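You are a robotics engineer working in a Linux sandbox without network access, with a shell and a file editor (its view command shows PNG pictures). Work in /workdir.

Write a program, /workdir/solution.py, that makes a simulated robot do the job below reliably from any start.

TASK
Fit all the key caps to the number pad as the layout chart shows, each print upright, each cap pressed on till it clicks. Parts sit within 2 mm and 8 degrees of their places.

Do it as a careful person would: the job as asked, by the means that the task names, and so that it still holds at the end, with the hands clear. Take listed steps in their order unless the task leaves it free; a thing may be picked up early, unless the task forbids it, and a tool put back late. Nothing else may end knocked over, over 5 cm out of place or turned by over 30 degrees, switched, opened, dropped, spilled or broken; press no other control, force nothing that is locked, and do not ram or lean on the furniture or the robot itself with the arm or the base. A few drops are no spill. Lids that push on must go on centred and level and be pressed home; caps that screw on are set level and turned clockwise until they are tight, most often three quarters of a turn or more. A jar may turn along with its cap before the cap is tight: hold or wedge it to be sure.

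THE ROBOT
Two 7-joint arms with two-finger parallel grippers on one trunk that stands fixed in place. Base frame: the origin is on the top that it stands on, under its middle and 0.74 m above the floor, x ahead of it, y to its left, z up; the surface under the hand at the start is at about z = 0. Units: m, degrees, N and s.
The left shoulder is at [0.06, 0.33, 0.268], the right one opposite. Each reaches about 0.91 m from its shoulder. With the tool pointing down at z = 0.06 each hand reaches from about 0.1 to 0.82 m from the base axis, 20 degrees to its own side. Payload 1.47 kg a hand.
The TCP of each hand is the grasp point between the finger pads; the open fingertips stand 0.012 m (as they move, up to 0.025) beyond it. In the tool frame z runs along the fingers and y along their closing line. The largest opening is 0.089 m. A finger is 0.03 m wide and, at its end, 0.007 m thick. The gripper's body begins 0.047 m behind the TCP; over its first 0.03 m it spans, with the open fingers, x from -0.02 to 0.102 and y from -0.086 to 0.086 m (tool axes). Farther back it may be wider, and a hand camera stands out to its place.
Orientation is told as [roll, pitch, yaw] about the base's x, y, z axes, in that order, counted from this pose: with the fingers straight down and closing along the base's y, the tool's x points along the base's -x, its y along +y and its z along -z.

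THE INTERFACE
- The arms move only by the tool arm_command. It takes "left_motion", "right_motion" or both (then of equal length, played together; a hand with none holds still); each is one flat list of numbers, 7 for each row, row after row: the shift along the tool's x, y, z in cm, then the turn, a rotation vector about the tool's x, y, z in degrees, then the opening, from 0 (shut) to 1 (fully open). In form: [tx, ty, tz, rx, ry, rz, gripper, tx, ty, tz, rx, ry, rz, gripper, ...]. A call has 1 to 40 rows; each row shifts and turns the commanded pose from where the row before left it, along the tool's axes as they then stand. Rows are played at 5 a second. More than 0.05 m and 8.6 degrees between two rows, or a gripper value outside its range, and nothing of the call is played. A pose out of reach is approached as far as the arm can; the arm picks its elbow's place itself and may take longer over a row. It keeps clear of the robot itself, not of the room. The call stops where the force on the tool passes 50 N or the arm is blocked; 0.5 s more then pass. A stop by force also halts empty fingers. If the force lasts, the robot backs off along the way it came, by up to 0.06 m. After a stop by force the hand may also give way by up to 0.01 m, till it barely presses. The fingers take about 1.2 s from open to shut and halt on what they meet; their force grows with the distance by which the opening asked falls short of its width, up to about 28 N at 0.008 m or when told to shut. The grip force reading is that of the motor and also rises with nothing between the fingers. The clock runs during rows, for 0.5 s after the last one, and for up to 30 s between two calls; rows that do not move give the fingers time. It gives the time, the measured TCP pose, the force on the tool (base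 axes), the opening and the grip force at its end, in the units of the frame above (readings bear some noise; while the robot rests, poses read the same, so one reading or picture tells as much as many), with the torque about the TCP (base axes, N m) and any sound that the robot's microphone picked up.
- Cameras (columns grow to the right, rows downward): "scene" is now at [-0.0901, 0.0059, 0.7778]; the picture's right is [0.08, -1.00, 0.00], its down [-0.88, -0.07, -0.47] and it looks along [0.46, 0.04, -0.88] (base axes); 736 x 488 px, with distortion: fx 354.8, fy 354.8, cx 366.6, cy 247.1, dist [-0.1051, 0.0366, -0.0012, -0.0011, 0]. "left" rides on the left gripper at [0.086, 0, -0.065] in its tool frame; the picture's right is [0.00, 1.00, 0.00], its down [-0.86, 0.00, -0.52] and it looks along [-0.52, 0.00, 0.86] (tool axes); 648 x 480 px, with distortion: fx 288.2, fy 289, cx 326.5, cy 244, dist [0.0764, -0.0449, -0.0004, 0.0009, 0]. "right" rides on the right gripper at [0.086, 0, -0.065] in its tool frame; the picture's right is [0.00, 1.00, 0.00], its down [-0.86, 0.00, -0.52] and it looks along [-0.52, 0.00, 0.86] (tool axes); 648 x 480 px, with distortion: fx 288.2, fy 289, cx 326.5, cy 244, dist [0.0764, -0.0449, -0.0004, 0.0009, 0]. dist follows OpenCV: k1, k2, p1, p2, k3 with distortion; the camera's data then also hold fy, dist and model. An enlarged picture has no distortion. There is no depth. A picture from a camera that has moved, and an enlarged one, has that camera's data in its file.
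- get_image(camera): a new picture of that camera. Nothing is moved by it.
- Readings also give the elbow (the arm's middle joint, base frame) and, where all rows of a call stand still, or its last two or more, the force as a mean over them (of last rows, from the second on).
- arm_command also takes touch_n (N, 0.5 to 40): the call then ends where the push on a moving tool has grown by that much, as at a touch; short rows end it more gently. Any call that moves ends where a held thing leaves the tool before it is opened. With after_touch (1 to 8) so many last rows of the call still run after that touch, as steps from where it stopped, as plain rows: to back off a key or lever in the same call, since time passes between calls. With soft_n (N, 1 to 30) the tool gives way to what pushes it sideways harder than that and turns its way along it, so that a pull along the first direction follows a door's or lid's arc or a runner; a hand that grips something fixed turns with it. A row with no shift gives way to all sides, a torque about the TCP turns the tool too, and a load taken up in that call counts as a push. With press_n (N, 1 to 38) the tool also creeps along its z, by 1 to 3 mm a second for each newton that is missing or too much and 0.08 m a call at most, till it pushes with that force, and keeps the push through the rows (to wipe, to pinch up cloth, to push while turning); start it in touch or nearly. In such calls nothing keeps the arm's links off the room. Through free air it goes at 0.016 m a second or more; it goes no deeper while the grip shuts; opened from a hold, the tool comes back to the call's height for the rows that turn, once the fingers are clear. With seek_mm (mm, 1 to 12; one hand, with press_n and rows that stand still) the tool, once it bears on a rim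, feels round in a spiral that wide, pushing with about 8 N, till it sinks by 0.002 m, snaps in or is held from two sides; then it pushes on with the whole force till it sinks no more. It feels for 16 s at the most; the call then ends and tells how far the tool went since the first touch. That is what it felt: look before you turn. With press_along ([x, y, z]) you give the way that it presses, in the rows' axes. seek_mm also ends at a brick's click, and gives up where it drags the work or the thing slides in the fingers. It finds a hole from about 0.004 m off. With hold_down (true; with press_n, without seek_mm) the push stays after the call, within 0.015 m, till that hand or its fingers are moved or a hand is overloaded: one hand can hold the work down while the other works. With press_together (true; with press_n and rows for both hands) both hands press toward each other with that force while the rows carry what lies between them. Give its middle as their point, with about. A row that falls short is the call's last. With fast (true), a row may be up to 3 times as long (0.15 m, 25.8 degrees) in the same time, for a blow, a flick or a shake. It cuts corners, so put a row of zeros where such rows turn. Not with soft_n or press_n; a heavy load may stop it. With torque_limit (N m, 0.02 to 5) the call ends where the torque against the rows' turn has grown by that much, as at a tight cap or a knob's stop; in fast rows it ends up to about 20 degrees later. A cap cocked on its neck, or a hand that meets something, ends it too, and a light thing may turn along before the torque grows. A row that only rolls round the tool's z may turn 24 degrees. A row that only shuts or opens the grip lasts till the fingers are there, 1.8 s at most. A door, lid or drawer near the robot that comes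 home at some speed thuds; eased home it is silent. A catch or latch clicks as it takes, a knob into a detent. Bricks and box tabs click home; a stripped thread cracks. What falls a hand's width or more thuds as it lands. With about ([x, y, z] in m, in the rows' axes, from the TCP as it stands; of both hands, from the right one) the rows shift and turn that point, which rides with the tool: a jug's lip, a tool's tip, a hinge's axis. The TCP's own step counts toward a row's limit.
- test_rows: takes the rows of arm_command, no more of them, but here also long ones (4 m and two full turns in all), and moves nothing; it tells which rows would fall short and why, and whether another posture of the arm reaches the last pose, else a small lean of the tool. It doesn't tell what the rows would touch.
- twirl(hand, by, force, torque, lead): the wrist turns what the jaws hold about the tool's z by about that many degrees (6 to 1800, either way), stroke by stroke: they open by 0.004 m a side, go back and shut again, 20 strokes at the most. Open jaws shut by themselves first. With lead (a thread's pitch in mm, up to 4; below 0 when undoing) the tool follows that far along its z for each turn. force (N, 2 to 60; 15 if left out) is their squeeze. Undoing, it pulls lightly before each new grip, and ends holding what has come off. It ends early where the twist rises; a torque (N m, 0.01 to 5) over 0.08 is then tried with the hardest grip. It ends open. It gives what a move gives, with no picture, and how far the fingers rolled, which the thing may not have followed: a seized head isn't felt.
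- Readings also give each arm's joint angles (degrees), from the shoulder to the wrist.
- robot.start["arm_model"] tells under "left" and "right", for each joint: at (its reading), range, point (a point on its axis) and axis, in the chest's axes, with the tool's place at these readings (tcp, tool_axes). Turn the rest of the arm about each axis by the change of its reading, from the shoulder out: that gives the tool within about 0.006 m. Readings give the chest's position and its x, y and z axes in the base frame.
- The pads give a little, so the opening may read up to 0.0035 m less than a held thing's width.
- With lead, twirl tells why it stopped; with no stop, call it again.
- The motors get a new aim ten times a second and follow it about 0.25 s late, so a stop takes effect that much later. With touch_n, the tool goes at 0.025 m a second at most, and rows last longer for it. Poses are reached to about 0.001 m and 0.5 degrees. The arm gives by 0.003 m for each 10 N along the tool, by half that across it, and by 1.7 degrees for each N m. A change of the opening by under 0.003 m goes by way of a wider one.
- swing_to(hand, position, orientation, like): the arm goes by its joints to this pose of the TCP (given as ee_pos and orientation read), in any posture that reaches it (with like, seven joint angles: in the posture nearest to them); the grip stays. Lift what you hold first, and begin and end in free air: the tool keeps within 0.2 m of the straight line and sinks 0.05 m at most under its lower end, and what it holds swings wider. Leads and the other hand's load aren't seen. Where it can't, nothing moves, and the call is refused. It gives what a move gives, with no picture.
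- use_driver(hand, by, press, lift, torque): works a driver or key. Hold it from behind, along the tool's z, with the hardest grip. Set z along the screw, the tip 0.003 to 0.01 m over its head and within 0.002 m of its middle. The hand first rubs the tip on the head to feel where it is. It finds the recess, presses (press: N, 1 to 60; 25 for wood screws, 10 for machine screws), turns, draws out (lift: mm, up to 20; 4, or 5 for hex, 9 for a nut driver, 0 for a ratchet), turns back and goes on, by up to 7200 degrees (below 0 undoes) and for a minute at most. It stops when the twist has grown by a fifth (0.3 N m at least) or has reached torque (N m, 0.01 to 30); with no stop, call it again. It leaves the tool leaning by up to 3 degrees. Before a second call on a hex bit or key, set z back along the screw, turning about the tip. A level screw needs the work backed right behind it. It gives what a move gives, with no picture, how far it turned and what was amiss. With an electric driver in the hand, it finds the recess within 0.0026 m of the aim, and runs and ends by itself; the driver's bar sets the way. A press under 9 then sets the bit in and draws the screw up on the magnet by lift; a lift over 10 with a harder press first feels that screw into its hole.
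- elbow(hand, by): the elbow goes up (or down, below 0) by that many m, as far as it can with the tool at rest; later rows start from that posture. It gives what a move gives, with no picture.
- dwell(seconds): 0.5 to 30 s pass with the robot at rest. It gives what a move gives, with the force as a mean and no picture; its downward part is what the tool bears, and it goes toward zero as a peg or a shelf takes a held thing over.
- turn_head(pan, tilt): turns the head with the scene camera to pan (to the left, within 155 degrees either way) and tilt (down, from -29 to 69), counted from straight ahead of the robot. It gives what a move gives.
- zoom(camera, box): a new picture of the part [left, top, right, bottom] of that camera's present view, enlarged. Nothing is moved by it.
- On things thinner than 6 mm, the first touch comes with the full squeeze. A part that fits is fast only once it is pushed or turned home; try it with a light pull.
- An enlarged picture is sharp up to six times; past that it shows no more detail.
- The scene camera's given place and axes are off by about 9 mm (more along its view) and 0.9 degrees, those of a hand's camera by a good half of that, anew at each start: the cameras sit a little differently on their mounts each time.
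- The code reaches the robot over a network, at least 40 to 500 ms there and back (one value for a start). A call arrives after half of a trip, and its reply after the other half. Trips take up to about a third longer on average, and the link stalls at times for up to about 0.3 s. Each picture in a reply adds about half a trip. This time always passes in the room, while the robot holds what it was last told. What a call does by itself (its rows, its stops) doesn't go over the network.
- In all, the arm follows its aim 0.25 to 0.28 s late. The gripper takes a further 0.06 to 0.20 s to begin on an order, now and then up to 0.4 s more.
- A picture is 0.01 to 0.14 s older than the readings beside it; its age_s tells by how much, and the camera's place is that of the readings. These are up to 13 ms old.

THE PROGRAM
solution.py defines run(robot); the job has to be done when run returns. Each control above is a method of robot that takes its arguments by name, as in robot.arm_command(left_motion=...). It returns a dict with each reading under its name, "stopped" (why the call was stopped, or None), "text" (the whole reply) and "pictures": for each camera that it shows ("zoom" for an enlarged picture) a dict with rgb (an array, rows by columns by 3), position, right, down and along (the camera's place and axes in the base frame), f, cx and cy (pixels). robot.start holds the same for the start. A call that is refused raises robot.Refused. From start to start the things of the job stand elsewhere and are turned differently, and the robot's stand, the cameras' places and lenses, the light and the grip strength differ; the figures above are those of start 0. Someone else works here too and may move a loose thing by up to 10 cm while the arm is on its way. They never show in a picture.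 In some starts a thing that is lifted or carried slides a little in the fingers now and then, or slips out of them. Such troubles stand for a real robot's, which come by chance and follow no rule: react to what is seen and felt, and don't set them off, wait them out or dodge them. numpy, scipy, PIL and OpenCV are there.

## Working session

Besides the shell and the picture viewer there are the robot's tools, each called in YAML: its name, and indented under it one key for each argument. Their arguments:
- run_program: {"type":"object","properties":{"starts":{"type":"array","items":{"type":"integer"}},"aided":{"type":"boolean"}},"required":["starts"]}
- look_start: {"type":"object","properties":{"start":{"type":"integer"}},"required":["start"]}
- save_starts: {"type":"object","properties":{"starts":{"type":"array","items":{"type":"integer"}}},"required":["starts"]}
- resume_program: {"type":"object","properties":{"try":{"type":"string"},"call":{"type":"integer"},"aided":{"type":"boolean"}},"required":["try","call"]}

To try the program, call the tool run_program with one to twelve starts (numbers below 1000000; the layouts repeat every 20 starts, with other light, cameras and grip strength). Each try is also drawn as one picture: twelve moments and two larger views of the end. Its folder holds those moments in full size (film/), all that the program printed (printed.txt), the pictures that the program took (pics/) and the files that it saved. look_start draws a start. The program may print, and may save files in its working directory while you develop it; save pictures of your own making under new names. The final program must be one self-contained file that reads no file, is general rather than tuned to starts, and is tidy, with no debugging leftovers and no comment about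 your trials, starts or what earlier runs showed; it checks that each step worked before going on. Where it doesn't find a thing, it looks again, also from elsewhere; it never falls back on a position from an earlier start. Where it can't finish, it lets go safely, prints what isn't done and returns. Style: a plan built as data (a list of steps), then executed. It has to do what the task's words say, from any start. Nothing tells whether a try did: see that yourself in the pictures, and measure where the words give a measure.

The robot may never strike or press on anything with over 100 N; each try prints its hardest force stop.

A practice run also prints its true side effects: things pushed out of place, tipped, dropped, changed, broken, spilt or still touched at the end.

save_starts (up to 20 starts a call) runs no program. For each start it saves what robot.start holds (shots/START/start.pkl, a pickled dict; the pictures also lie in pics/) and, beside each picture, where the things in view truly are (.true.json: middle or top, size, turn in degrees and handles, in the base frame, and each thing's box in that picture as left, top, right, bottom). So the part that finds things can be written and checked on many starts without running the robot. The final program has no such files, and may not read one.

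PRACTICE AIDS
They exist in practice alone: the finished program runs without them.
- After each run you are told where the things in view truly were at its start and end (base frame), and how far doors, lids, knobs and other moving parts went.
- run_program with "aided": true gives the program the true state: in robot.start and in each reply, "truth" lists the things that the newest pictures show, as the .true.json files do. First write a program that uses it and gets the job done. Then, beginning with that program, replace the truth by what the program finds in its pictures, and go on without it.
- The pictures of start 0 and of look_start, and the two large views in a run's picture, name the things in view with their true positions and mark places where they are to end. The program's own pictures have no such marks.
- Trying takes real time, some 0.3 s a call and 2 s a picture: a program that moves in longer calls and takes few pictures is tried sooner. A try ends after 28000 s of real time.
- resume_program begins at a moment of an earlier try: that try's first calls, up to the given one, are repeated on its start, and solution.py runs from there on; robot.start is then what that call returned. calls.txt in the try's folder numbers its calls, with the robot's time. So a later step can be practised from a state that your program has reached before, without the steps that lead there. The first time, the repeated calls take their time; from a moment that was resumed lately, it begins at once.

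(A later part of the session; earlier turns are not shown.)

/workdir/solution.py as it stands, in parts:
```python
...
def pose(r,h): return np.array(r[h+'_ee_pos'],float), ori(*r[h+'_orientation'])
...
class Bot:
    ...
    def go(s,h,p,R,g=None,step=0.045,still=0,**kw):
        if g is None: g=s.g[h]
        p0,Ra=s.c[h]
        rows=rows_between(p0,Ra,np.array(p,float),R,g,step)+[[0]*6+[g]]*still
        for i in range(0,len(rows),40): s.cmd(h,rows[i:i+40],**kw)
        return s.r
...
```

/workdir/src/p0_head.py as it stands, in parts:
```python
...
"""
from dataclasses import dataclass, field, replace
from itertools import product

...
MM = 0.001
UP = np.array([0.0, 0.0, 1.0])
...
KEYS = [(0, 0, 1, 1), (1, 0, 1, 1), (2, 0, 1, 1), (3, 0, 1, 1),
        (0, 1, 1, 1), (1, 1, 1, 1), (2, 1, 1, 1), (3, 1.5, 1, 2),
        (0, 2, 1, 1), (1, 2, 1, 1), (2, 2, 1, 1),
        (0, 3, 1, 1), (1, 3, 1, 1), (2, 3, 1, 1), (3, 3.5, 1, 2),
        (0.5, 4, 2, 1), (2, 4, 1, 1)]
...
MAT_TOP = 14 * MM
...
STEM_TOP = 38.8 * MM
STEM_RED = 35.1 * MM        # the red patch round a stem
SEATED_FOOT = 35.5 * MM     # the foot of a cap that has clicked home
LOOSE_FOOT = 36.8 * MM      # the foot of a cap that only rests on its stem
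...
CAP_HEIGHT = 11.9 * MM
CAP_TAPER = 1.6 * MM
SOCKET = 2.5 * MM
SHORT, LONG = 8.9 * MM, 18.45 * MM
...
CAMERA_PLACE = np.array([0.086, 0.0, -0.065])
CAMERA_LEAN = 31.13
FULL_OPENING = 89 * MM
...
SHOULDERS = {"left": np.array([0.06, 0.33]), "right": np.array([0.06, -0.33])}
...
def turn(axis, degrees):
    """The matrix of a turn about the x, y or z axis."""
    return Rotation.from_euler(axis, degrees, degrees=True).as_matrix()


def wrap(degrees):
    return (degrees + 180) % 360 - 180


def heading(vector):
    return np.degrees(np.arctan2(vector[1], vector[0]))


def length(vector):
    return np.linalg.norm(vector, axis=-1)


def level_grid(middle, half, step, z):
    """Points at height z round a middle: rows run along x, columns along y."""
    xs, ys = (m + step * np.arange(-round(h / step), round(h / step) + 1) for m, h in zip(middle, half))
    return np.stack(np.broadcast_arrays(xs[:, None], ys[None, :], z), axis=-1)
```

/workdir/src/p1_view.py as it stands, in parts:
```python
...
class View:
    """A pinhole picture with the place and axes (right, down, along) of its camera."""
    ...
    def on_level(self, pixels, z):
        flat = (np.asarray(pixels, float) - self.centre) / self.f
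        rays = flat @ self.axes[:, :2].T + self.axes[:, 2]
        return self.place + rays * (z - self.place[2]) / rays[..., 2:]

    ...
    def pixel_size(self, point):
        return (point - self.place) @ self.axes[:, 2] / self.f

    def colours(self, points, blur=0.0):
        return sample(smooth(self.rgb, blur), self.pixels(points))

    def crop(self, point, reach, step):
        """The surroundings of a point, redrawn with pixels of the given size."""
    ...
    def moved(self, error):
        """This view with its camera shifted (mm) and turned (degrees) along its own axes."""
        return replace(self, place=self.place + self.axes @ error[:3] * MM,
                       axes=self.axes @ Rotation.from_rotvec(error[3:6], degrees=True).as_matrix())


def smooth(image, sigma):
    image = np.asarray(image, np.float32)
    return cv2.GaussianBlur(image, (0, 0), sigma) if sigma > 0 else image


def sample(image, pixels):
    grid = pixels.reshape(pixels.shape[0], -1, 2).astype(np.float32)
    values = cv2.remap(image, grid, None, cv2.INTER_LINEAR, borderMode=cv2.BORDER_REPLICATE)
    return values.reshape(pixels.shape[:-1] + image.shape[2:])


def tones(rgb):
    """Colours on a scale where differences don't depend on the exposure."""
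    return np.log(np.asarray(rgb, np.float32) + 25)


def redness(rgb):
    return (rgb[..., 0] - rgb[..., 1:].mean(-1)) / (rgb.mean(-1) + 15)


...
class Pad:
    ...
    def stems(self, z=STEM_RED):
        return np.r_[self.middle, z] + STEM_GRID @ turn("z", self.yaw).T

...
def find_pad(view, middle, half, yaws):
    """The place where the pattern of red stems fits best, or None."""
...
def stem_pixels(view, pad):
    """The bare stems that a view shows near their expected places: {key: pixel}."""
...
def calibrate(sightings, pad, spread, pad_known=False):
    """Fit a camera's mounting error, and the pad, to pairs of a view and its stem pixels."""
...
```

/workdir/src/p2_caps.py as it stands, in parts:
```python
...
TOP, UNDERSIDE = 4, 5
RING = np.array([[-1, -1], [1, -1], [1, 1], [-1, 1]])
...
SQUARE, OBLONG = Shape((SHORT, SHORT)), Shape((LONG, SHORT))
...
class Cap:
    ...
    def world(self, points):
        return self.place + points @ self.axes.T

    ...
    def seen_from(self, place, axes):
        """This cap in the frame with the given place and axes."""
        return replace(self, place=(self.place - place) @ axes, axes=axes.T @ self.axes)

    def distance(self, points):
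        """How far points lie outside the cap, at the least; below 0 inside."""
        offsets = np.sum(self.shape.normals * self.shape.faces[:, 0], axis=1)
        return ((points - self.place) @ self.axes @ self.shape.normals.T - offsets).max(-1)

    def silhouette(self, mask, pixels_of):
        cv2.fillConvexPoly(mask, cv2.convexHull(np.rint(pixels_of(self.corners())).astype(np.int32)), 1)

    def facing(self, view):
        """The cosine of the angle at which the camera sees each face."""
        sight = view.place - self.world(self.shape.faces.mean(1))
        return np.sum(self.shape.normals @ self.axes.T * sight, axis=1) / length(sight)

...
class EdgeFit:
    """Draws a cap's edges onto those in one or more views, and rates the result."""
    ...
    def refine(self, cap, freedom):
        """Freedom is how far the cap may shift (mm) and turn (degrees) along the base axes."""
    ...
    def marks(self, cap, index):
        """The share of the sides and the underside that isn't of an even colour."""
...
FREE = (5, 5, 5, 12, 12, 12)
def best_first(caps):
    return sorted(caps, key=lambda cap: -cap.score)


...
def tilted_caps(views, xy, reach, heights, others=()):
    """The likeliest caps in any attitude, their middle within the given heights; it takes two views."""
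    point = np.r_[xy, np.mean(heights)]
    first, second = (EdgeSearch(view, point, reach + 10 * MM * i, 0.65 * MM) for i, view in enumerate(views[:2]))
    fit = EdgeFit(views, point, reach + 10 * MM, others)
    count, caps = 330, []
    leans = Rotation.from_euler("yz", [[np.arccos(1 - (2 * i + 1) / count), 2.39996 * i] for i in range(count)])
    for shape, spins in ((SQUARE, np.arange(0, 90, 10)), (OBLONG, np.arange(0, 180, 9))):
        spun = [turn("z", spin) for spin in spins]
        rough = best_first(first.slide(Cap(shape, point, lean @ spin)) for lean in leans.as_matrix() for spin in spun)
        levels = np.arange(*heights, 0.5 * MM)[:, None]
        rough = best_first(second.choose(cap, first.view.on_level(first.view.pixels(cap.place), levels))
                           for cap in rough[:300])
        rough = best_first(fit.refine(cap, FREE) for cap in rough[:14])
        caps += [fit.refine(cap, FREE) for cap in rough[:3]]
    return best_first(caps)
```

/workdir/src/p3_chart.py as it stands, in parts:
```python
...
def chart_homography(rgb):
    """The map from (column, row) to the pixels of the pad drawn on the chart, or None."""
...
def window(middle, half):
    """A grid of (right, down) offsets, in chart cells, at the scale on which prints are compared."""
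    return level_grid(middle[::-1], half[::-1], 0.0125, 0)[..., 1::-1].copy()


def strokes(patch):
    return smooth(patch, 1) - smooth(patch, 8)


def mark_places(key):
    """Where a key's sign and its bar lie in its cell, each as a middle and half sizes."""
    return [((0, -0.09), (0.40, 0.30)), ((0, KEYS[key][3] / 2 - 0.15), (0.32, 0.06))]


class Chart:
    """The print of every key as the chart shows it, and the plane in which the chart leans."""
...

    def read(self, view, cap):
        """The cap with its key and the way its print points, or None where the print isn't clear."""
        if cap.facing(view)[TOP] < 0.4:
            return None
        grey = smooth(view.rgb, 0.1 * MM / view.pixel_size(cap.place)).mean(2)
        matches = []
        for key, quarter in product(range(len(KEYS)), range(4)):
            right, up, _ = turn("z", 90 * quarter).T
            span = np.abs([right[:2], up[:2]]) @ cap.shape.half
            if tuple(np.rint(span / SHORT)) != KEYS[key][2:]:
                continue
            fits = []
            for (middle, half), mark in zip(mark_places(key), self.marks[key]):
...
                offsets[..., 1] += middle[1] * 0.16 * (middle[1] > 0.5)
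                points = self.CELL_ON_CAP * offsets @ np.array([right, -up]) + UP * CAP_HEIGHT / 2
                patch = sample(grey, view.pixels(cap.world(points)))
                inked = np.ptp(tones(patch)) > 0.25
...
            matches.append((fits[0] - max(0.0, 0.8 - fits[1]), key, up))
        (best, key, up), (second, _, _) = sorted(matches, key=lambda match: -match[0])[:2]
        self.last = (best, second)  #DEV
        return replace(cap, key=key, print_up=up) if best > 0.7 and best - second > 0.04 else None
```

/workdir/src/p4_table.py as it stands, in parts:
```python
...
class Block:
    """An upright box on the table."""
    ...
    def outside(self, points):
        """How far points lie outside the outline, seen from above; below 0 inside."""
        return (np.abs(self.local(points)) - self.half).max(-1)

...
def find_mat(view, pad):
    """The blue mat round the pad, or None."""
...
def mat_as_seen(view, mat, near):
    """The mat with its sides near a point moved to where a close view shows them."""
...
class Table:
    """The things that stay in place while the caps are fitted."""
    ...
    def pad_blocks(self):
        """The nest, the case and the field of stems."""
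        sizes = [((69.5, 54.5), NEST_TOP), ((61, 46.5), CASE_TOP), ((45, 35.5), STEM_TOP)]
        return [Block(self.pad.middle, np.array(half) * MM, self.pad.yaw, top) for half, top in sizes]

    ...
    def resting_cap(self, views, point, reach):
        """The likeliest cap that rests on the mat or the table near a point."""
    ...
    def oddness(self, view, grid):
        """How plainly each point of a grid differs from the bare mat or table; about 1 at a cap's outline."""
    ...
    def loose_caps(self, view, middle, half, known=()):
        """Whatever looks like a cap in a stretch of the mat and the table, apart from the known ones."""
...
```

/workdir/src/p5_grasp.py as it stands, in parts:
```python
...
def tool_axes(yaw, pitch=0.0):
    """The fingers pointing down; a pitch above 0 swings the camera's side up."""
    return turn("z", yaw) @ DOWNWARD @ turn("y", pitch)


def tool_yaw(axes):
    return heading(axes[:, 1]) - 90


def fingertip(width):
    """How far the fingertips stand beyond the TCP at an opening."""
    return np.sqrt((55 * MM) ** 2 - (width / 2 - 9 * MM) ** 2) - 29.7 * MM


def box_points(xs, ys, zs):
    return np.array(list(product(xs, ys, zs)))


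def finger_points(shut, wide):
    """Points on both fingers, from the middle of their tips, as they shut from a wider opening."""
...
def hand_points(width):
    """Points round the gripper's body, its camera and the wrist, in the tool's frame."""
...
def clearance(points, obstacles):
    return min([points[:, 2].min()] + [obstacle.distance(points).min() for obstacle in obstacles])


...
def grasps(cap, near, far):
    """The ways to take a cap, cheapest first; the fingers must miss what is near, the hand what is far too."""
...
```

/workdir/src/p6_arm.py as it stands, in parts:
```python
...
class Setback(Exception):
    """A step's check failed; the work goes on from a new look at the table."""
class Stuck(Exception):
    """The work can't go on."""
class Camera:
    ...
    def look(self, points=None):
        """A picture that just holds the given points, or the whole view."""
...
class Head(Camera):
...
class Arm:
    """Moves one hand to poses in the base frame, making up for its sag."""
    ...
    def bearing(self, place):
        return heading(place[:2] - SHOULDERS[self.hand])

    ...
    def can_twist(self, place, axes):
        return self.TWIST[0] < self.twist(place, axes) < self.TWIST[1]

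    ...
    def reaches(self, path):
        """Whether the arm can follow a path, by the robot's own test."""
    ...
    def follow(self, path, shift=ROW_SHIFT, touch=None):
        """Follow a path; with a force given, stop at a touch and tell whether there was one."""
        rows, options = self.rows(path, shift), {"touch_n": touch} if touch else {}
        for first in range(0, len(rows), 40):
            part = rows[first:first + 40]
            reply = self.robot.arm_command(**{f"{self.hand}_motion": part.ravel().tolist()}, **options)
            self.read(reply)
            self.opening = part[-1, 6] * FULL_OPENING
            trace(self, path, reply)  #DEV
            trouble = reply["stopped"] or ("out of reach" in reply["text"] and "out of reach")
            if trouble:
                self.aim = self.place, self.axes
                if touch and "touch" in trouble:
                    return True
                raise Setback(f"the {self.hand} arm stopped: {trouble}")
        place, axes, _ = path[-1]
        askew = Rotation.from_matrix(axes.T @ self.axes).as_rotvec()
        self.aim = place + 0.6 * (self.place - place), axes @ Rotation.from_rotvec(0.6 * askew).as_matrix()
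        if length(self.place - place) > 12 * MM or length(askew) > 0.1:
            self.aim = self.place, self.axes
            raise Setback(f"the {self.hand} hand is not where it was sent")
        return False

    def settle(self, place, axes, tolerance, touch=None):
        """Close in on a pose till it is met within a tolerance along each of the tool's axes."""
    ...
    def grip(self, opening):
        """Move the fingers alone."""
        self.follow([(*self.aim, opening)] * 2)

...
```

```bash
cd /workdir && sed -i 's/if touch and "touch" in trouble:/if touch and "as was asked" in trouble:/' src/p6_arm.py && python - <<'E'
s=open('src/p2_caps.py').read()
s=s.replace('''        rough = best_first(fit.refine(cap, FREE) for cap in rough[:14])
''','''        rough = [cap for cap in rough if all(other.distance(cap.place) > 3 * MM for other in fit.nearby)]
        rough = best_first(fit.refine(cap, FREE) for cap in rough[:14])
''')
open('src/p2_caps.py','w').write(s)
E
cat > src/p7_job.py <<'E'


# ---------------------------------------------------------------- the job

TRAVEL_HEIGHT = 0.105
PATIENCE = 7                # surveys in a row without a cap fitted, before giving up


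def key_name(key):
    column, row, _, _ = KEYS[key]
    return f"the key in row {int(row) + 1}, column {int(column) + 1}"


def box_round(middle, half, heights):
    return box_points(middle[0] + half[0] * np.array([-1, 1]), middle[1] + half[1] * np.array([-1, 1]), heights)


class Job:
    """The steps of the plan.  A step may return further steps, which are done next."""

    def __init__(self, robot):
        self.robot = robot
        self.head = Head(robot)
        self.arms = {hand: Arm(robot, hand) for hand in SHOULDERS}
        self.table = self.pad = self.chart_sight = self.bare_pad = None
        self.stem_sights = {}
        self.fitted = set()     # the keys whose caps have clicked home
        self.loose = []         # the caps that the last survey saw lying about
        self.visits = []        # where a hand has looked for a cap
        self.tried = []         # the grips that have been tried
        self.held = None        # the cap in the hand, in the tool's frame
        self.idle_surveys = 0
        self.done = False

    # ------------------------------------------------------------ getting ready

    def park(self, hand):
        self.arms[hand].park()

    def find_things(self):
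        """Find the pad and the chart with the head camera."""
        for pan, tilt in ((0, 58), (0, 50), (20, 58), (-20, 58)):
            self.robot.turn_head(pan=pan, tilt=tilt)
            whole = self.head.look()
            self.pad = self.chart_sight = None
            for across in (0, 0.3, -0.3):
                middle = whole.on_level(whole.centre + [0, 30], 0)[:2] + [0, across]
                view = self.head.look(box_round(middle, (0.25, 0.3), [0]))
                self.pad = find_pad(view, middle, (0.2, 0.25), range(-180, 180, 3))
                if self.pad:
                    break
            if self.pad is None:
                continue
            for across in (0, 0.15, -0.15):
                behind = self.pad.middle + [0.25, across]
                view = self.head.look(box_round(behind, (0.09, 0.22), [0]).tolist() + [[*behind + [0.09, 0], 0.28]])
                mapping = chart_homography(view.rgb)
                if mapping is None:
                    continue
                corners = cv2.perspectiveTransform(np.array([[[-1.3, -1.2], [4.3, -1.2], [4.3, 5.6], [-1.3, 5.6]]]), mapping)
                view = self.head.look(view.on_level(corners[0], 0))
                mapping = chart_homography(view.rgb)
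                if mapping is not None:
                    self.chart_sight = view, mapping
                    self.table = Table(self.pad, None, Chart(view, mapping))
                    return
        raise Stuck("the pad or the chart can't be found")

    def sight_stems(self, hand):
        """Show a hand's camera the stems from three sides."""
        arm, sights = self.arms[hand], []
        for swing, pitch in ((90, 25), (0, 0), (180, 0), (135, 10), (45, 10)):
            axes = tool_axes(self.pad.yaw + arm.side * swing, pitch)
            sight = CAMERA_PLACE + 0.18 * turn("y", -CAMERA_LEAN)[:, 2]
            path = self.route(arm, np.r_[self.pad.middle, STEM_RED] - axes @ sight, axes, FULL_OPENING)
            if not arm.reaches(path):
                continue
            arm.follow(path + path[-1:])
            view = arm.camera.look(box_round(self.pad.middle, (0.065, 0.06), [STEM_RED]))
            pad = find_pad(view, self.pad.middle, (0.035, 0.035), self.pad.yaw + np.arange(-4, 5))
            pixels = stem_pixels(view, pad) if pad else {}
            keep("stems", view, hand=hand, n=len(pixels))  #DEV
            if len(pixels) >= 10:
                sights.append((view, pixels))
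            if len(sights) >= 3:
                _, pad, miss = calibrate(sights, self.pad, (4, 0.6))
                note("calib", hand, pad.middle * 1000, round(pad.yaw, 2), round(miss * 1000, 2))  #DEV
                if miss < 0.7 * MM:
                    self.stem_sights[hand] = sights, pad
                    return
        raise Stuck(f"the {hand} camera can't be calibrated on the stems")

    def map_table(self):
        """Agree on the pad's place, correct all cameras by it, and measure the mat and the chart."""
        pads = [pad for _, pad in self.stem_sights.values()]
        rough, self.pad = self.pad, Pad(np.mean([pad.middle for pad in pads], axis=0), np.mean([pad.yaw for pad in pads]))
        for hand, (sights, _) in self.stem_sights.items():
            self.arms[hand].camera.error = calibrate(sights, self.pad, (4, 0.6), pad_known=True)[0]
        view = self.head.look(box_round(rough.middle, (0.08, 0.07), [STEM_RED]))
        pixels = stem_pixels(view, find_pad(view, rough.middle, (0.01, 0.01), rough.yaw + np.arange(-3, 4)) or rough)
        if len(pixels) < 10:
            raise Stuck("the head camera doesn't show the stems")
        self.head.error = error = calibrate([(view, pixels)], self.pad, (7, 0.6), pad_known=True)[0]
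        self.bare_pad = view.moved(error)
        mat = find_mat(self.head.look(box_round(self.pad.middle, (0.22, 0.42), [0])), self.pad)
        if mat is None:
            raise Stuck("the mat can't be found")
        view, mapping = self.chart_sight
        self.table = Table(self.pad, mat, Chart(view.moved(error), mapping))
        keep("chart", view.moved(error), mapping=mapping, pad=vars(self.pad), mat=vars(mat))  #DEV
        note("table", self.pad, mat, self.table.chart.normal, self.table.chart.foot.ravel())  #DEV

    # ------------------------------------------------------------ planning

    def survey(self):
        """Look over the table with the head camera, and plan the work that is left."""
        self.idle_surveys += 1
        doubts = self.doubts_on_pad()
        if len(self.fitted) == len(KEYS) and (not doubts or self.idle_surveys > 1):
            self.done = True
            return []
        if self.idle_surveys > PATIENCE:
            raise Stuck("no further cap could be fitted")
        self.loose = []
        if len(self.fitted) < len(KEYS):
            margin = 0.09 if self.idle_surveys < 3 else 0.2
            half = np.ptp(self.table.mat.world(RING * self.table.mat.half, 0), axis=0)[:2] / 2 + margin
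            counts = np.ceil(half / (0.13, 0.16))
            for i, j in product(*(np.arange(1 - count, count, 2) for count in counts)):
                self.scan(self.head, self.table.mat.middle + half / counts * (i, j), half / counts)
        targets = [cap for cap in self.loose if cap.score > (0.45 if self.idle_surveys < 2 else 0.2)]
        targets = best_first(targets)[:len(KEYS) - len(self.fitted) + self.idle_surveys]
        note("survey", len(self.fitted), "fitted; doubts", [d.place * 1000 for d in doubts], "loose", np.array([cap.score for cap in best_first(self.loose)]))  #DEV
        plan = self.plan_for(doubts + targets)
        if len(doubts + targets) < len(KEYS) - len(self.fitted) and self.idle_surveys in (3, 5):
            plan += [(step, hand) for hand in self.arms for step in ("search", "park")]
        return plan + [("survey",)]

    def scan(self, camera, middle, half):
        """Add the caps in a stretch of the table to those known."""
        view = camera.look(box_round(middle, half + 0.02, [0, 0.025]))
        keep("scan", view, middle=middle, half=half)  #DEV
        self.loose += self.table.loose_caps(view, middle, half + 5 * MM, [cap for cap in self.loose if cap.score > 0.2])

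    def plan_for(self, caps):
        """Steps for these caps: any astray on the pad first, then hand by hand, the easy ones first."""
        def order(cap):
            awkward = cap.tilt() > 5 or self.table.mat.outside(cap.place) > 0
            return not self.table.on_pad(cap.place), self.hand_for(cap.place), awkward, length(cap.place[:2] - self.pad.middle)

        plan = []
        for hand, group in groupby(sorted(caps, key=order), key=lambda cap: self.hand_for(cap.place)):
            plan += [("inspect", hand, cap) for cap in group] + [("park", hand)]
        return plan

    def visits_to(self, point):
        return sum(length(visit[:2] - point[:2]) < 15 * MM for visit in self.visits)

    def hand_for(self, point):
        """The nearer hand; every third time the other one, if it reaches."""
        near, far = sorted(SHOULDERS, key=lambda hand: length(point[:2] - SHOULDERS[hand]))
        return far if self.visits_to(point) % 3 == 2 and length(point[:2] - SHOULDERS[far]) < 0.65 else near

    def doubts_on_pad(self):
        """Places where the pad doesn't look as it should: a print missing, a stem covered, something astray."""
        view = self.head.look(box_round(self.pad.middle, (0.08, 0.07), [STEM_RED]))
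        keep("pad", view, fitted=sorted(self.fitted))  #DEV
        grid = level_grid(self.pad.middle, (0.085, 0.085), MM, STEM_TOP + 5 * MM)
        change = tones(view.colours(grid, blur=2)) - tones(self.bare_pad.colours(grid, blur=2))
        change -= np.median(change, axis=(0, 1))
        explained = np.zeros(grid.shape[:2], np.uint8)
        for cap in self.fitted_caps():
            cap.silhouette(explained, lambda points: (view.on_level(view.pixels(points), grid[0, 0, 2]) - grid[0, 0])[:, 1::-1] / MM)
        lighter = change.mean(2)
        odd = (lighter > 0.2) | (lighter < -0.6) | (length(change - lighter[..., None]) > 0.1)
        odd = smooth(odd & (cv2.dilate(explained, np.ones((5, 5))) == 0), 6)
        points = list(grid[(odd > 0.2) & (odd == cv2.dilate(odd, np.ones((25, 25))))])
        for key, stem in enumerate(self.pad.stems(grid[0, 0, 2])):
            if key in self.fitted:
                fine = self.table.chart.confirms([view], self.pad.cap(key), key, self.pad.yaw)
            else:
                fine = self.stem_shows(view, key)
            if not fine and all(length(stem - point) > 22 * MM for point in points):
                points.append(stem)
        return [Cap(SQUARE, point, np.eye(3)) for point in points if self.table.on_pad(point)]

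    def search(self, hand):
        """Look from above at the places round the mat that the head camera sees badly."""
        arm, mat = self.arms[hand], self.table.mat
        self.loose = []
        for along, across in ((-1.3, 0.1), (-1.3, 0.6), (-0.7, 1.15), (0.5, 1.15), (0.9, 0.7), (0.8, 0.2), (-0.2, 0.4)):
            middle = mat.world(mat.half * (along, across * arm.side), 0)[:2]
            place = np.r_[middle, 0.2]
            for twist in (180, 120, 240):
                path = self.route(arm, place, tool_axes(arm.bearing(place) + arm.side * twist, 10), FULL_OPENING)
                if arm.reaches(path):
                    arm.follow(path)
                    self.scan(arm.camera, middle, np.array([0.11, 0.11]))
                    break
        return [("inspect", hand, cap) for cap in best_first(self.loose)[:3] if cap.score > 0.45]

    # ------------------------------------------------------------ helpers of the steps

    def fitted_caps(self):
        return [self.pad.cap(key) for key in self.fitted]

    def stem_shows(self, view, key):
        patch = level_grid(self.pad.stems()[key, :2], (3 * MM, 3 * MM), 0.5 * MM, STEM_RED + MM)
        rgb = view.colours(patch, blur=1)
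        return np.mean((redness(rgb) > 0.25) & (rgb[..., 1] - rgb[..., 2] < 0.3 * (rgb[..., 0] - rgb[..., 2]))) > 0.15

    def clear_over(self, place):
        """The point above a place where the hand can turn freely, also beside the chart."""
        chart = self.table.chart
        lack = 0.11 - chart.distance(np.r_[place[:2], TRAVEL_HEIGHT + 0.047])
        return np.r_[place[:2], max(place[2], TRAVEL_HEIGHT + np.clip(lack / max(chart.normal[2], 0.3), 0, 0.15))]

    def route(self, arm, place, axes, opening):
        """Up, across with the fingers pointing down, and down to a pose."""
        start, start_axes = arm.aim
        path, over = [], self.clear_over(place)
        if self.clear_over(start)[2] > start[2] + 4 * MM:
            path.append((self.clear_over(start), start_axes, arm.opening))
        if start_axes[2, 2] > -0.8:
            path.append((self.clear_over(start), tool_axes(tool_yaw(start_axes)), arm.opening))
        if axes[2, 2] > -0.8:
            path.append((over, tool_axes(tool_yaw(axes)), opening))
        path.append((over, axes, opening))
        return path + [(place, axes, opening)] * int(over[2] > place[2])

    def swing(self, arm, start, start_axes, place, axes):
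        """How far the wrist turns between two poses."""
        return abs(arm.twist(place, axes) - arm.twist(start, start_axes))

    def close_look(self, arm, point, yaws, lean=0):
        """A picture from just above a point, at the first of the yaws that the hand can take."""
        place = self.clear_over(point + 0.08 * UP)
        for pitch, yaw in product((lean, lean + 15), yaws):
            axes = tool_axes(yaw, pitch)
            if not arm.can_twist(place, axes) or self.table.chart.distance(place + hand_points(FULL_OPENING) @ axes.T).min() < 0.01:
                continue
            path = self.route(arm, place, axes, FULL_OPENING)
            if arm.reaches(path):
                arm.follow(path + path[-1:])
                self.wait_for_fingers(arm)
                return arm.camera.look(point + box_points([-0.04, 0.04], [-0.052, 0.052], [0]) @ tool_axes(yaw).T)
        return None

    def wait_for_fingers(self, arm):
        for _ in range(3):
            if abs(arm.width - arm.opening) > 1.5 * MM:
                arm.grip(arm.opening)

    def seat_axes(self, cap, axes):
        """The tool's axes that turn a cap, held with the given axes, upright for the pad."""
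        quarters = round((self.pad.yaw - heading(cap.axes @ cap.print_up) + tool_yaw(axes) - self.pad.yaw) / 90)
        return tool_axes(self.pad.yaw + 90 * quarters)

    # ------------------------------------------------------------ one cap

    def inspect(self, hand, seen, moves=0):
        """Measure a cap from close by and plan what to do with it."""
        arm, chart = self.arms[hand], self.table.chart
        if len(self.fitted) == len(KEYS) and not self.table.on_pad(seen.place):
            return []
        if abs(arm.joints[2]) > 50:
            arm.park()
        again = self.visits_to(seen.place)
        self.visits.append(seen.place)
        note("inspect", hand, seen.place * 1000, "tilt %.0f score %.2f" % (seen.tilt(), seen.score), "again", again)  #DEV
        flat = seen.axes[:, np.abs(seen.axes[2, :2]).argmin()]
        yaws = heading(seen.axes[:, 0]) + np.array([0, 180, 90, 270]) if seen.shape is OBLONG else sorted(
            heading(flat) + np.arange(0, 360, 90), key=lambda yaw: self.swing(arm, *arm.aim, seen.place, tool_axes(yaw)))
        if seen.shape is OBLONG:
            yaws = sorted(yaws[:2], key=lambda yaw: self.swing(arm, *arm.aim, seen.place, tool_axes(yaw))) + list(yaws[2:])
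        view = self.close_look(arm, seen.place, np.roll(yaws, -again))
        if view is None:
            print(f"The {hand} hand can't look at {seen.place[:2].round(3)}.")
            return []
        keep("look", view, seen=seen.place, fitted=sorted(self.fitted))  #DEV
        on_pad = self.table.on_pad(seen.place)
        about = [cap for cap in self.table.loose_caps(view, seen.place[:2], np.array([0.045, 0.045])) if cap.score > 0.25]
        cap = min(about, key=lambda cap: length(cap.place - seen.place), default=None)
        if on_pad:
            cap = seen
        elif cap is None or length((cap.place - seen.place)[:2]) > 25 * MM:
            print(f"No cap lies at {seen.place[:2].round(3)} now.")
            return []
        about = [other for other in about if length(other.place - cap.place) > 13 * MM]
        table = replace(self.table, mat=mat_as_seen(view, self.table.mat, cap.place))
        read = not on_pad and cap.score > 0.6 and cap.tilt() < 5 and chart.read([view], cap)
        note("  first", cap.place * 1000, "tilt %.0f score %.2f" % (cap.tilt(), cap.score), "key", read and read.key, "others", [round(o.score, 2) for o in about])  #DEV
        if not read or read.key in self.fitted or table.mat.outside(cap.place) > 0:
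            cap, views = self.measure_from_two_sides(arm, table, view, cap)
            if cap is None:
                print(f"No cap can be made out at {seen.place[:2].round(3)}.")
                return []
            read = cap.tilt() < 12 and chart.read(views, cap)
        if read and read.key in self.fitted:
            print(f"A second cap reads as {key_name(read.key)}.")
            read = None
        cap = read or cap
        if on_pad and read and self.sits_on_stem(cap):
            return [("press", hand, cap.key)]
        if moves > 5 or (moves > 1 and not read and cap.tilt() < 5):
            print(f"The cap at {cap.place[:2].round(3)} can't be made ready.")
            return []
        grasp = self.choose_grasp(arm, table, cap, about)
        if grasp is None:
            print(f"The {hand} hand finds no grip on the cap at {cap.place[:2].round(3)}.")
            return []
        self.loose = [other for other in self.loose if length(other.place - cap.place) > 15 * MM]
        if grasp.pitch_down is None:
            return [("pick", hand, cap, grasp), ("seat", hand, moves), ("check_seat", hand, cap.key, moves)]
        return [("pick", hand, cap, grasp), ("put_down", hand, grasp.pitch_down, moves)]

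    def measure_from_two_sides(self, arm, table, view, cap):
        """The cap's pose, whatever its attitude, from the given view and a second one."""
        yaw = tool_yaw(arm.axes)
        yaws = sorted(yaw + np.array([80, -80]), key=lambda yaw: abs(arm.twist(cap.place, tool_axes(yaw)) - 180))
        second = self.close_look(arm, cap.place, yaws + [yaw + 50, yaw - 50, yaw + 150])
        if second is None:
            return None, None
        keep("second", second, seen=cap.place, fitted=sorted(self.fitted))  #DEV
        views = [view, second]
        if table.on_pad(cap.place):
            found = tilted_caps(views, cap.place[:2], 14 * MM, (0.024, 0.064), self.fitted_caps())
        else:
            flat = table.resting_cap(views, cap.place, 12 * MM)
            found = [replace(flat, score=flat.score + 0.1)] + tilted_caps(views, cap.place[:2], 12 * MM, (0.003, 0.034))[:1]
            if flat.axes[:, 2] @ found[-1].axes[:, 2] > 0.99 and flat.score > 0.5:
                found.pop()
        best = max(found, key=lambda cap: cap.score, default=None)
        note("  two views", [(c.place * 1000, round(c.tilt()), round(c.score, 2)) for c in found[:2]])  #DEV
        return (best if best and best.score > 0.5 else None), views

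    def choose_grasp(self, arm, table, cap, about):
        """The cheapest grip that the arm can reach."""
        def cost(grasp):
            total = grasp.cost + self.swing(arm, *arm.aim, grasp.place, grasp.axes) / 200
            total += 4 * sum(length(grasp.place - old.place) < 6 * MM and np.trace(old.axes.T @ grasp.axes) > 2.9
                             for old in self.tried)
            if grasp.pitch_down is None:
                seat, axes = self.pad.cap(cap.key), self.seat_axes(cap, grasp.axes)
                fingers = seat.place + finger_points(15 * MM, 20 * MM) @ axes.T
                total += self.swing(arm, grasp.place, grasp.axes, seat.place, axes) / 200
                total += (clearance(fingers, self.fitted_caps()) < 0) + 20 * (not arm.can_twist(seat.place, axes))
            return total

        near = [table.mat] + about
        around_pad = table.pad_blocks() + self.fitted_caps()
        if table.pad_blocks()[0].outside(cap.place) < 0.04:
            near, around_pad = near + around_pad, []
        far = around_pad + [table.chart] + [other for other in self.loose if 0.04 < length(other.place - cap.place) < 0.16]
        refused = []
        for grasp in sorted(grasps(cap, near, far)[:120], key=cost):
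            if any(np.allclose(axes, grasp.axes) for axes in refused):
                continue
            above = grasp.place - 0.03 * grasp.axes[:, 2]
            if arm.reaches(self.route(arm, above, grasp.axes, grasp.opening) + [(grasp.place, grasp.axes, grasp.opening)]):
                note("  grasp cost %.1f yaw %.0f pitch %.0f" % (grasp.cost, tool_yaw(grasp.axes), np.degrees(np.arcsin(grasp.axes[2, 0]))), (cap.place - grasp.place) @ grasp.axes * 1000, round(grasp.opening * 1000), grasp.pitch_down, "key", cap.key)  #DEV
                return grasp
            refused.append(grasp.axes)
        return None

    def pick(self, hand, cap, grasp):
        """Close the fingers on a cap, and check that they hold something of its width."""
        arm = self.arms[hand]
        self.tried.append(grasp)
        above = grasp.place - 0.03 * grasp.axes[:, 2]
        arm.follow(self.route(arm, above, grasp.axes, grasp.opening))
        arm.settle(above, grasp.axes, np.array([1.2, 1.0, 3]) * MM)
        self.wait_for_fingers(arm)
        blocked = (arm.follow([(grasp.place, grasp.axes, grasp.opening)], touch=4)
                   or arm.settle(grasp.place, grasp.axes, np.array([1.5, 1.3, 0.6]) * MM, touch=4))
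        if blocked and length(arm.place - grasp.place) > 2 * MM:
            raise Setback("the fingers met something on their way to a cap")
        arm.grip(0)
        if not -6 * MM < arm.width - grasp.width < 2 * MM:
            raise Setback(f"the fingers shut to {arm.width / MM:.0f} mm, not on the cap's {grasp.width / MM:.0f} mm")
        held = cap.seen_from(arm.place, arm.axes)
        across = held.axes[:, np.abs(held.axes[1]).argmax()]
        squaring = Rotation.from_rotvec(np.cross(across * np.sign(across[1]), [0, 1, 0])).as_matrix()
        self.held = replace(held, place=held.place * [1, 0, 1], axes=squaring @ held.axes)

    def check_hold(self, arm):
        if arm.width < 5 * MM:
            self.held = None
            raise Setback("the cap slipped out of the fingers")

    def seat(self, hand, moves):
        """Carry the cap over its stem, check how it is held, lower it and let go."""
        arm, key = self.arms[hand], self.held.key
        axes = self.seat_axes(self.held.seen_from(np.zeros(3), arm.axes.T), arm.axes)

        def place_for(foot):
            return self.pad.cap(key, foot).place - axes @ self.held.place

        arm.follow([(self.clear_over(arm.aim[0]), arm.aim[1], 0)])
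        self.check_hold(arm)
        arm.follow(self.route(arm, self.clear_over(place_for(LOOSE_FOOT)), axes, 0))
        arm.settle(self.clear_over(place_for(LOOSE_FOOT)), axes, np.array([3, 3, 3]) * MM)
        self.check_hold(arm)
        view = arm.camera.look(np.vstack([arm.place + self.held.corners() @ arm.axes.T,
                                          box_round(self.pad.stems()[key], (0.012, 0.012), [STEM_RED])]))
        keep("held", view, place=arm.place, axes=arm.axes, held=(self.held.place, self.held.axes), key=key)  #DEV
        if not self.stem_shows(view, key):
            raise Setback(f"the stem of {key_name(key)} doesn't show")
        view = view.seen_from(arm.place, arm.axes)
        seen = EdgeFit([view], self.held.place, 3 * MM).refine(self.held, (3, 0.3, 0.1, 0.5, 5, 0.5))
        lean = 180 - seen.tilt()
        read = self.table.chart.read([view], seen)
        note("  held", (seen.place - self.held.place) * 1000, "lean %.1f score %.2f" % (lean, seen.score), "key", read and read.key, "w", arm.width)  #DEV
        if not read or read.key != key or lean > 5 or length(seen.place - self.held.place) > 1.3 * MM:
            print("The cap has moved in the fingers; it is put down and taken anew.")
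            return [("put_down", hand, 0, moves), ("skip",)]
        self.held = replace(self.held, place=(self.held.place + 2 * seen.place) / 3 * [1, 0, 1])
        tolerance = np.array([0.6, 0.6, 2]) * MM
        arm.follow([(place_for(SEATED_FOOT + CAP_HEIGHT + 5 * MM), axes, 0)])
        arm.settle(place_for(SEATED_FOOT + CAP_HEIGHT + 5 * MM), axes, 1.5 * tolerance)
        self.check_hold(arm)
        arm.sounds = ""
        touched = (arm.follow([(place_for(STEM_TOP + 2.5 * MM), axes, 0)], shift=4 * MM, touch=2.5)
                   or arm.settle(place_for(STEM_TOP + 2.5 * MM), axes, tolerance, touch=2.5)
                   or arm.follow([(place_for(LOOSE_FOOT - MM), axes, 0)], shift=MM, touch=2))
        miss = arm.place - place_for(LOOSE_FOOT)
        note("  seat touched", touched, "miss", miss @ axes * 1000, "w", arm.width)  #DEV
        self.check_hold(arm)
        if miss[2] > 5.5 * MM or length(miss[:2]) > 1.7 * MM:
            print(f"The cap doesn't go down on {key_name(key)}; it is put down and taken anew.")
            return [("put_down", hand, 0, moves), ("skip",)]
        self.held = None
        opening = arm.width + 6 * MM
        arm.follow([(*arm.aim, opening)] * 2 + [(arm.aim[0] + 12 * MM * UP, axes, opening)], shift=6 * MM)

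    def sits_on_stem(self, cap):
        """Whether a cap whose print is known lies square on its own stem."""
        seat = self.pad.cap(cap.key, LOOSE_FOOT)
        return (length((cap.place - seat.place)[:2]) < 1.4 * MM and abs(cap.place[2] - seat.place[2]) < 2.2 * MM
                and cap.tilt() < 6 and abs(wrap(heading(cap.axes @ cap.print_up) - self.pad.yaw)) < 6)

    def check_seat(self, hand, key, moves):
        """Look at the cap on its stem before pressing it."""
        arm, seat = self.arms[hand], self.pad.cap(key, LOOSE_FOOT)
        arm.follow([(seat.place + 0.08 * UP, tool_axes(90 * round((tool_yaw(arm.axes) - self.pad.yaw) / 90) + self.pad.yaw), 0)] * 2)
        view = arm.camera.look(box_round(seat.place, (0.025, 0.025), [seat.place[2]]))
        keep("seat", view, key=key, fitted=sorted(self.fitted))  #DEV
        seen = EdgeFit([view], seat.place, 3 * MM, self.fitted_caps()).refine(seat, (3, 3, 0.3, 3, 3, 5))
        read = self.table.chart.read([view], seen)
        note("  on stem", (seen.place - seat.place) @ arm.axes * 1000, "tilt %.1f yaw %.1f score %.2f" % (seen.tilt(), wrap(heading(seen.axes @ seen.print_up) - self.pad.yaw), seen.score), "key", read and read.key)  #DEV
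        if read and read.key == key and seen.score > 0.3 and self.sits_on_stem(read):
            return [("press", hand, key)]
        print(f"The cap doesn't sit square on {key_name(key)}.")
        return [("inspect", hand, seat, moves + 1)]

    def press(self, hand, key):
        """Press a cap with the shut fingertips till it clicks."""
        arm = self.arms[hand]
        axes = tool_axes(90 * round((tool_yaw(arm.axes) - self.pad.yaw) / 90) + self.pad.yaw)
        home = self.pad.stems(SEATED_FOOT + PRESSED_HEIGHT + fingertip(0))[key]
        arm.follow(self.route(arm, home + 9 * MM * UP, axes, 0))
        arm.settle(home + 9 * MM * UP, axes, np.array([1.5, 1.0, 3]) * MM)
        self.wait_for_fingers(arm)
        arm.follow([(home - 3 * MM * UP, axes, 0)], shift=1.5 * MM, touch=2)
        proud = arm.place[2] - home[2]
        note("  first touch %.1f" % (proud * 1000), arm.sounds)  #DEV
        if proud > 2.8 * MM:
            raise Setback(f"the cap on {key_name(key)} stands {proud / MM:.1f} mm proud")
        for force in (14, 10, 8):
            arm.follow([(arm.aim[0] - 8 * MM * UP, axes, 0)], shift=MM, touch=force)
            proud = arm.place[2] - home[2]
            note("  pressed %.1f" % (proud * 1000), arm.sounds)  #DEV
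            if arm.sounds and proud < 0.7 * MM:
                break
        clicked, arm.sounds = bool(arm.sounds), ""
        arm.follow([(self.clear_over(home), axes, 0)])
        if not clicked or proud > 1.5 * MM:
            raise Setback(f"the cap on {key_name(key)} didn't click home")
        self.fitted.add(key)
        self.idle_surveys = 0

    def put_down(self, hand, pitch, moves):
        """Put the held cap on a free part of the mat, tipping it by the tool's pitch."""
        arm, mat = self.arms[hand], self.table.mat
        arm.follow([(self.clear_over(arm.aim[0] + 0.02 * UP), arm.aim[1], 0)])
        self.check_hold(arm)
        others = [cap for cap in self.loose if cap.score > 0.3]
        obstacles = others + self.table.pad_blocks() + self.fitted_caps() + [self.table.chart]
        options = []
        for along, across, twist in product((-0.4, -0.15, 0.1, 0.35), (0.4, 0.5, 0.6, 0.7), range(60, 301, 30)):
            spot = mat.world(mat.half * (along, across * arm.side), MAT_TOP)
            axes = tool_axes(arm.bearing(spot) + arm.side * twist, pitch)
            lowest = min((self.held.corners() @ axes[2]).min(), ((finger_points(0.015, 0.02) + UP * fingertip(arm.width)) @ axes[2]).min())
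            place = spot - axes @ self.held.place * [1, 1, 0] - lowest * UP
            if clearance(place + hand_points(0.045) @ axes.T, obstacles) > 12 * MM:
                room = min([0.07] + [length((cap.place - spot)[:2]) for cap in others])
                effort = self.swing(arm, *arm.aim, place, axes) / 90 + length(spot[:2] - SHOULDERS[hand] - [0.3, -0.15 * arm.side]) / 0.1
                options.append((effort - room / 0.005 + 2 * self.visits_to(spot), spot, place, axes))
        taken = []
        for _, spot, place, axes in sorted(options, key=lambda option: option[0])[:40]:
            if any(length(spot - other) < 0.04 for other in taken) or not arm.reaches(self.route(arm, place, axes, 0)):
                continue
            arm.follow(self.route(arm, self.clear_over(spot), tool_axes(tool_yaw(axes)), 0))
            self.check_hold(arm)
            view = arm.camera.look(box_round(spot, (0.04, 0.04), [MAT_TOP]))
            grid = level_grid(spot[:2], (0.04, 0.04), MM, MAT_TOP)
            in_view = (length(grid - spot) < 0.035) & ((grid - spot) @ arm.axes[:, 0] > -0.008)
            keep("spot", view, spot=spot)  #DEV
            if np.mean(self.table.oddness(view, grid)[in_view] > 2) > 0.05:
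                taken.append(spot)
                continue
            arm.follow(self.route(arm, place + 0.015 * UP, axes, 0))
            self.check_hold(arm)
            touched = arm.follow([(place - 6 * MM * UP, axes, 0)], shift=2 * MM, touch=2.5)
            note("  put down", spot * 1000, "yaw %.0f pitch %d" % (tool_yaw(axes), pitch), "touched", touched, (arm.place - place) * 1000)  #DEV
            cap, self.held = self.held.seen_from(-arm.place @ arm.axes, arm.axes.T), None
            opening, raised = arm.width + 12 * MM, arm.aim[0] + MM * UP
            arm.follow([(*arm.aim, opening)] * 2 + [(raised, axes, opening), (raised - 0.03 * axes[:, 2], axes, opening)], shift=0.01)
            return [("inspect", hand, replace(cap, place=spot + 7 * MM * UP), moves + 1)]
        raise Setback("there is no free place for the cap")

    def let_go(self, hand):
        """Free a hand where it is: lower what it holds till it touches, open and rise."""
        arm = self.arms[hand]
        arm.aim = arm.place, arm.axes
        if self.held is not None and arm.place[2] < 0.2 and arm.width > 5 * MM:
            self.held = None
            arm.follow([(np.r_[arm.place[:2], 0.02], arm.axes, 0)], touch=2.5)
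        opening = min(FULL_OPENING, arm.width + 5 * MM) if arm.opening == 0 and arm.width > 3 * MM else arm.opening
        arm.follow([(*arm.aim, opening)] * 2 + [(arm.place - 0.03 * arm.axes[:, 2], arm.axes, opening)], shift=0.015)


PLAN = [("park", "left"), ("park", "right"), ("find_things",),
        ("sight_stems", "left"), ("park", "left"), ("sight_stems", "right"), ("park", "right"),
        ("map_table",), ("survey",)]


def run(robot):
    job, plan = Job(robot), list(PLAN)
    dev_start(robot, job, plan)  #DEV
    while plan:
        step, *details = plan.pop(0)
        try:
            more = getattr(job, step)(*details) or []
        except (Setback, robot.Refused) as trouble:
            print(f"Step {step}: {trouble}.")
            hand = details[0]
            if job.held is not None and step != "put_down":
                plan = [("put_down", hand, 0, 0), ("park", hand), ("survey",)]
            else:
                plan = [("let_go", hand)] * (step != "let_go") + [("park", hand), ("survey",)]
            continue
        except Stuck as trouble:
            print(f"Giving up: {trouble}.")
            break
        if more[-1:] == [("skip",)]:
            more, plan = more[:-1], plan[1:]
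        plan = more + plan
    missing = [key_name(key) for key in range(len(KEYS)) if key not in job.fitted]
    print("Not fitted: " + "; ".join(missing) + "." if missing else "All caps are fitted and have clicked home.")
    dev_end()  #DEV
E
cat > src/dev_tail.py <<'E'


import builtins, pickle, time
np.set_printoptions(suppress=True, linewidth=200, precision=2)
ZOOMS, KEPT, _files, _job = [], [], {}, {}
def _write(name, *a):
    if name not in _files: _files[name] = open(name, "w")
    _files[name].write(" ".join(str(x) for x in a) + "\n"); _files[name].flush()
def note(*a): _write("log.txt", "%4.0f" % _job.get("t", 0), *a); _write("trace.txt", *a)
def print(*a): note("!!", *a); _job["last"] = a
def trace(arm, path, reply):
    _job["t"] = reply["time"]; h = arm.hand
    _write("trace.txt", h[0], "%.1f" % reply["time"], np.round(arm.place * 1000, 1), "e", np.round((arm.place - path[-1][0]) * 1000, 1), reply[h + "_orientation"], "F", reply[h + "_ft_force"], "w", arm.width, "j", np.round(arm.joints).astype(int), (reply["stopped"] or "")[:60], [l[:90] for l in reply["text"].splitlines() if "heard" in l or "reach" in l or "left the" in l] or "")
    for l in reply["text"].splitlines():
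        if "heard" in l and "snap" not in l: note("  sound", l)
def keep(tag, view, **more):
    KEPT.append(dict(tag=tag, n=len(ZOOMS) - 1, t=_job.get("t", 0), view=(view.f, view.centre, view.place, view.axes), **more))
    pickle.dump(KEPT, open("kept.pkl", "wb"))
def dev_start(robot, job, plan): _job["c0"] = time.time()
def dev_end(): note("end, real %.0f s, cpu %.0f" % (time.time() - _job["c0"], time.process_time())); builtins.print(*_job["last"])
E
python - <<'E'
s=open('/workdir/src/p3_chart.py').read()
a=s.index('    def read(self, view, cap):')
s=s[:a]+'''    def match(self, view, cap, key, up):
        """How well a cap's top, with the given way up, shows a key's sign and bar; 1 at best."""
        grey = smooth(view.rgb.mean(2), 0.1 * MM / view.pixel_size(cap.place))
        fits = []
        for (middle, half), mark in zip(mark_places(key), self.marks[key]):
            offsets = window(middle, np.add(half, (0.08, 0.06 + 0.05 * KEYS[key][3])))
            offsets[..., 1] += middle[1] * 0.16 * (middle[1] > 0.5)
            points = self.CELL_ON_CAP * offsets @ np.array([np.cross(up, UP), -up]) + UP * CAP_HEIGHT / 2
            patch = sample(grey, view.pixels(cap.world(points)))
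            inked = np.ptp(tones(patch)) > 0.25
            fits.append(inked * cv2.matchTemplate(strokes(patch), mark, cv2.TM_CCOEFF_NORMED).max())
        return fits[0] - max(0.0, 0.8 - fits[1])

    def read(self, views, cap):
        """The cap with its key and the way its print points, or None where the print isn't clear."""
        for view in views:
            if cap.facing(view)[TOP] < 0.4:
                continue
            view, matches = view.crop(cap.place, 25 * MM, view.pixel_size(cap.place)), []
            for key, quarter in product(range(len(KEYS)), range(4)):
                right, up, _ = turn("z", 90 * quarter).T
                if tuple(np.rint(np.abs([right[:2], up[:2]]) @ cap.shape.half / SHORT)) == KEYS[key][2:]:
                    matches.append((self.match(view, cap, key, up), key, up))
            (best, key, up), (second, _, _) = sorted(matches, key=lambda match: -match[0])[:2]
            self.last = (best, second)  #DEV
            if best > 0.65 and best - second > 0.05:
                return replace(cap, key=key, print_up=up)
        return None
'''
open('/workdir/src/p3_chart.py','w').write(s)
s=open('/workdir/src/p7_job.py').read()
s=s.replace("fine = self.table.chart.confirms([view], self.pad.cap(key), key, self.pad.yaw)","fine = self.table.chart.match(view, self.pad.cap(key), key, self.pad.cap(key).print_up) > 0.5")
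open('/workdir/src/p7_job.py','w').write(s)
s=open('/workdir/src/p0_head.py').read()
s=s.replace("from itertools import product","from itertools import groupby, product").replace("dataclass, field, replace","dataclass, replace").replace("CAP_TAPER = ","PRESSED_HEIGHT = 12.3 * MM   # as the fingertips feel it\nCAP_TAPER = ")
open('/workdir/src/p0_head.py','w').write(s)
E
cat > dev/build.py <<'E'
import sys,glob
final=len(sys.argv)>1
t=''.join(open(f).read() for f in sorted(glob.glob('/workdir/src/p*.py')))
if final: t=''.join(l for l in t.splitlines(True) if '#DEV' not in l)
else: t+=open('/workdir/src/dev_tail.py').read()
open('/workdir/solution.py','w').write(t); compile(t,'s','exec'); print(len(t.splitlines()),'lines')
E
cat >> dev/lib.py <<'E'
def kept(run):
    K=pickle.load(open(run+'/kept.pkl','rb')); Z=sorted(glob.glob(run+'/pics/*_zoom.png'),key=lambda f:int(os.path.basename(f).split('_')[0]))
    for k in K: k['file']=Z[k['n']] if k['n']<len(Z) else None
    return K
def kv(k): return View(cv2.imread(k['file'])[:,:,::-1].copy(),*k['view'])
def ktable(K):
    k=[k for k in K if k['tag']=='chart'][0]; return Table(Pad(**k['pad']),Block(**k['mat']),Chart(kv(k),k['mapping']))
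def note(*a): print(*a)
E
python dev/build.py && python -m pyflakes solution.py 2>&1 | head
```

```text
1602 lines
python3.13: No module named pyflakes
```

run_program:
  starts: [0]

```text
start 0: the program crashed; ended at 13 s after 10 calls; force stops 0; side effects: none; picture: runs/011_start0/film.png
truly, at the start (base frame, m): key cap middle [0.31, 0.343, 0.006], turned -60.0 degrees; key cap middle [0.452, 0.304, 0.02], turned -134.0 degrees; key cap middle [0.351, -0.198, 0.02], turned -80.0 degrees; key cap middle [0.485, 0.055, 0.02], turned 170.0 degrees; key cap middle [0.216, -0.202, 0.02], turned 74.0 degrees; key cap middle [0.286, 0.184, 0.02], turned -43.0 degrees; key cap middle [0.224, 0.034, 0.02], turned 55.0 degrees; key cap middle [0.204, -0.017, 0.02], turned 121.0 degrees; key cap middle [0.295, 0.071, 0.02], turned 104.0 degrees; key cap middle [0.343, 0.239, 0.02], turned -81.0 degrees; key cap middle [0.477, -0.041, 0.02], turned -62.0 degrees; key cap middle [0.461, 0.202, 0.02], turned -111.0 degrees; key cap middle [0.399, 0.102, 0.02], turned -80.0 degrees; key cap middle [0.257, -0.145, 0.02], turned -46.0 degrees; key cap middle [0.265, -0.318, 0.02], turned -67.0 degrees; key cap middle [0.163, -0.093, 0.008], turned 96.0 degrees
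truly, at the end (base frame, m): key cap middle [0.31, 0.343, 0.006], turned -60.0 degrees; key cap middle [0.452, 0.304, 0.02], turned -134.0 degrees; key cap middle [0.351, -0.198, 0.02], turned -80.0 degrees; key cap middle [0.485, 0.055, 0.02], turned 170.0 degrees; key cap middle [0.216, -0.202, 0.02], turned 74.0 degrees; key cap middle [0.286, 0.184, 0.02], turned -43.0 degrees; key cap middle [0.224, 0.034, 0.02], turned 55.0 degrees; key cap middle [0.204, -0.017, 0.02], turned 121.0 degrees; key cap middle [0.295, 0.071, 0.02], turned 104.0 degrees; key cap middle [0.343, 0.239, 0.02], turned -81.0 degrees; key cap middle [0.477, -0.041, 0.02], turned -62.0 degrees; key cap middle [0.461, 0.202, 0.02], turned -111.0 degrees; key cap middle [0.399, 0.102, 0.02], turned -80.0 degrees; key cap middle [0.257, -0.145, 0.02], turned -46.0 degrees; key cap middle [0.265, -0.318, 0.02], turned -67.0 degrees; key cap middle [0.163, -0.093, 0.008], turned 96.0 degrees
Traceback (most recent call last):
  File "solution.py", line 1565, in run
    more = getattr(job, step)(*details) or []
           ~~~~~~~~~~~~~~~~~~^^^^^^^^^^
  File "solution.py", line 1103, in sight_stems
    keep("stems", view, hand=hand, n=len(pixels))  #DEV
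    ~~~~^^^^^^^^^^^^^^^^^^^^^^^^^^^^^^^^^^^^^^^^^
  File "solution.py", line 1599, in keep
    KEPT.append(dict(tag=tag, n=len(ZOOMS) - 1, t=_job.get("t", 0), view=(view.f, view.centre, view.place, view.axes), **more))
                ~~~~^^^^^^^^^^^^^^^^^^^^^^^^^^^^^^^^^^^^^^^^^^^^^^^^^^^^^^^^^^^^^^^^^^^^^^^^^^^^^^^^^^^^^^^^^^^^^^^^^^^^^^^^^^
TypeError: dict() got multiple values for keyword argument 'n'
```

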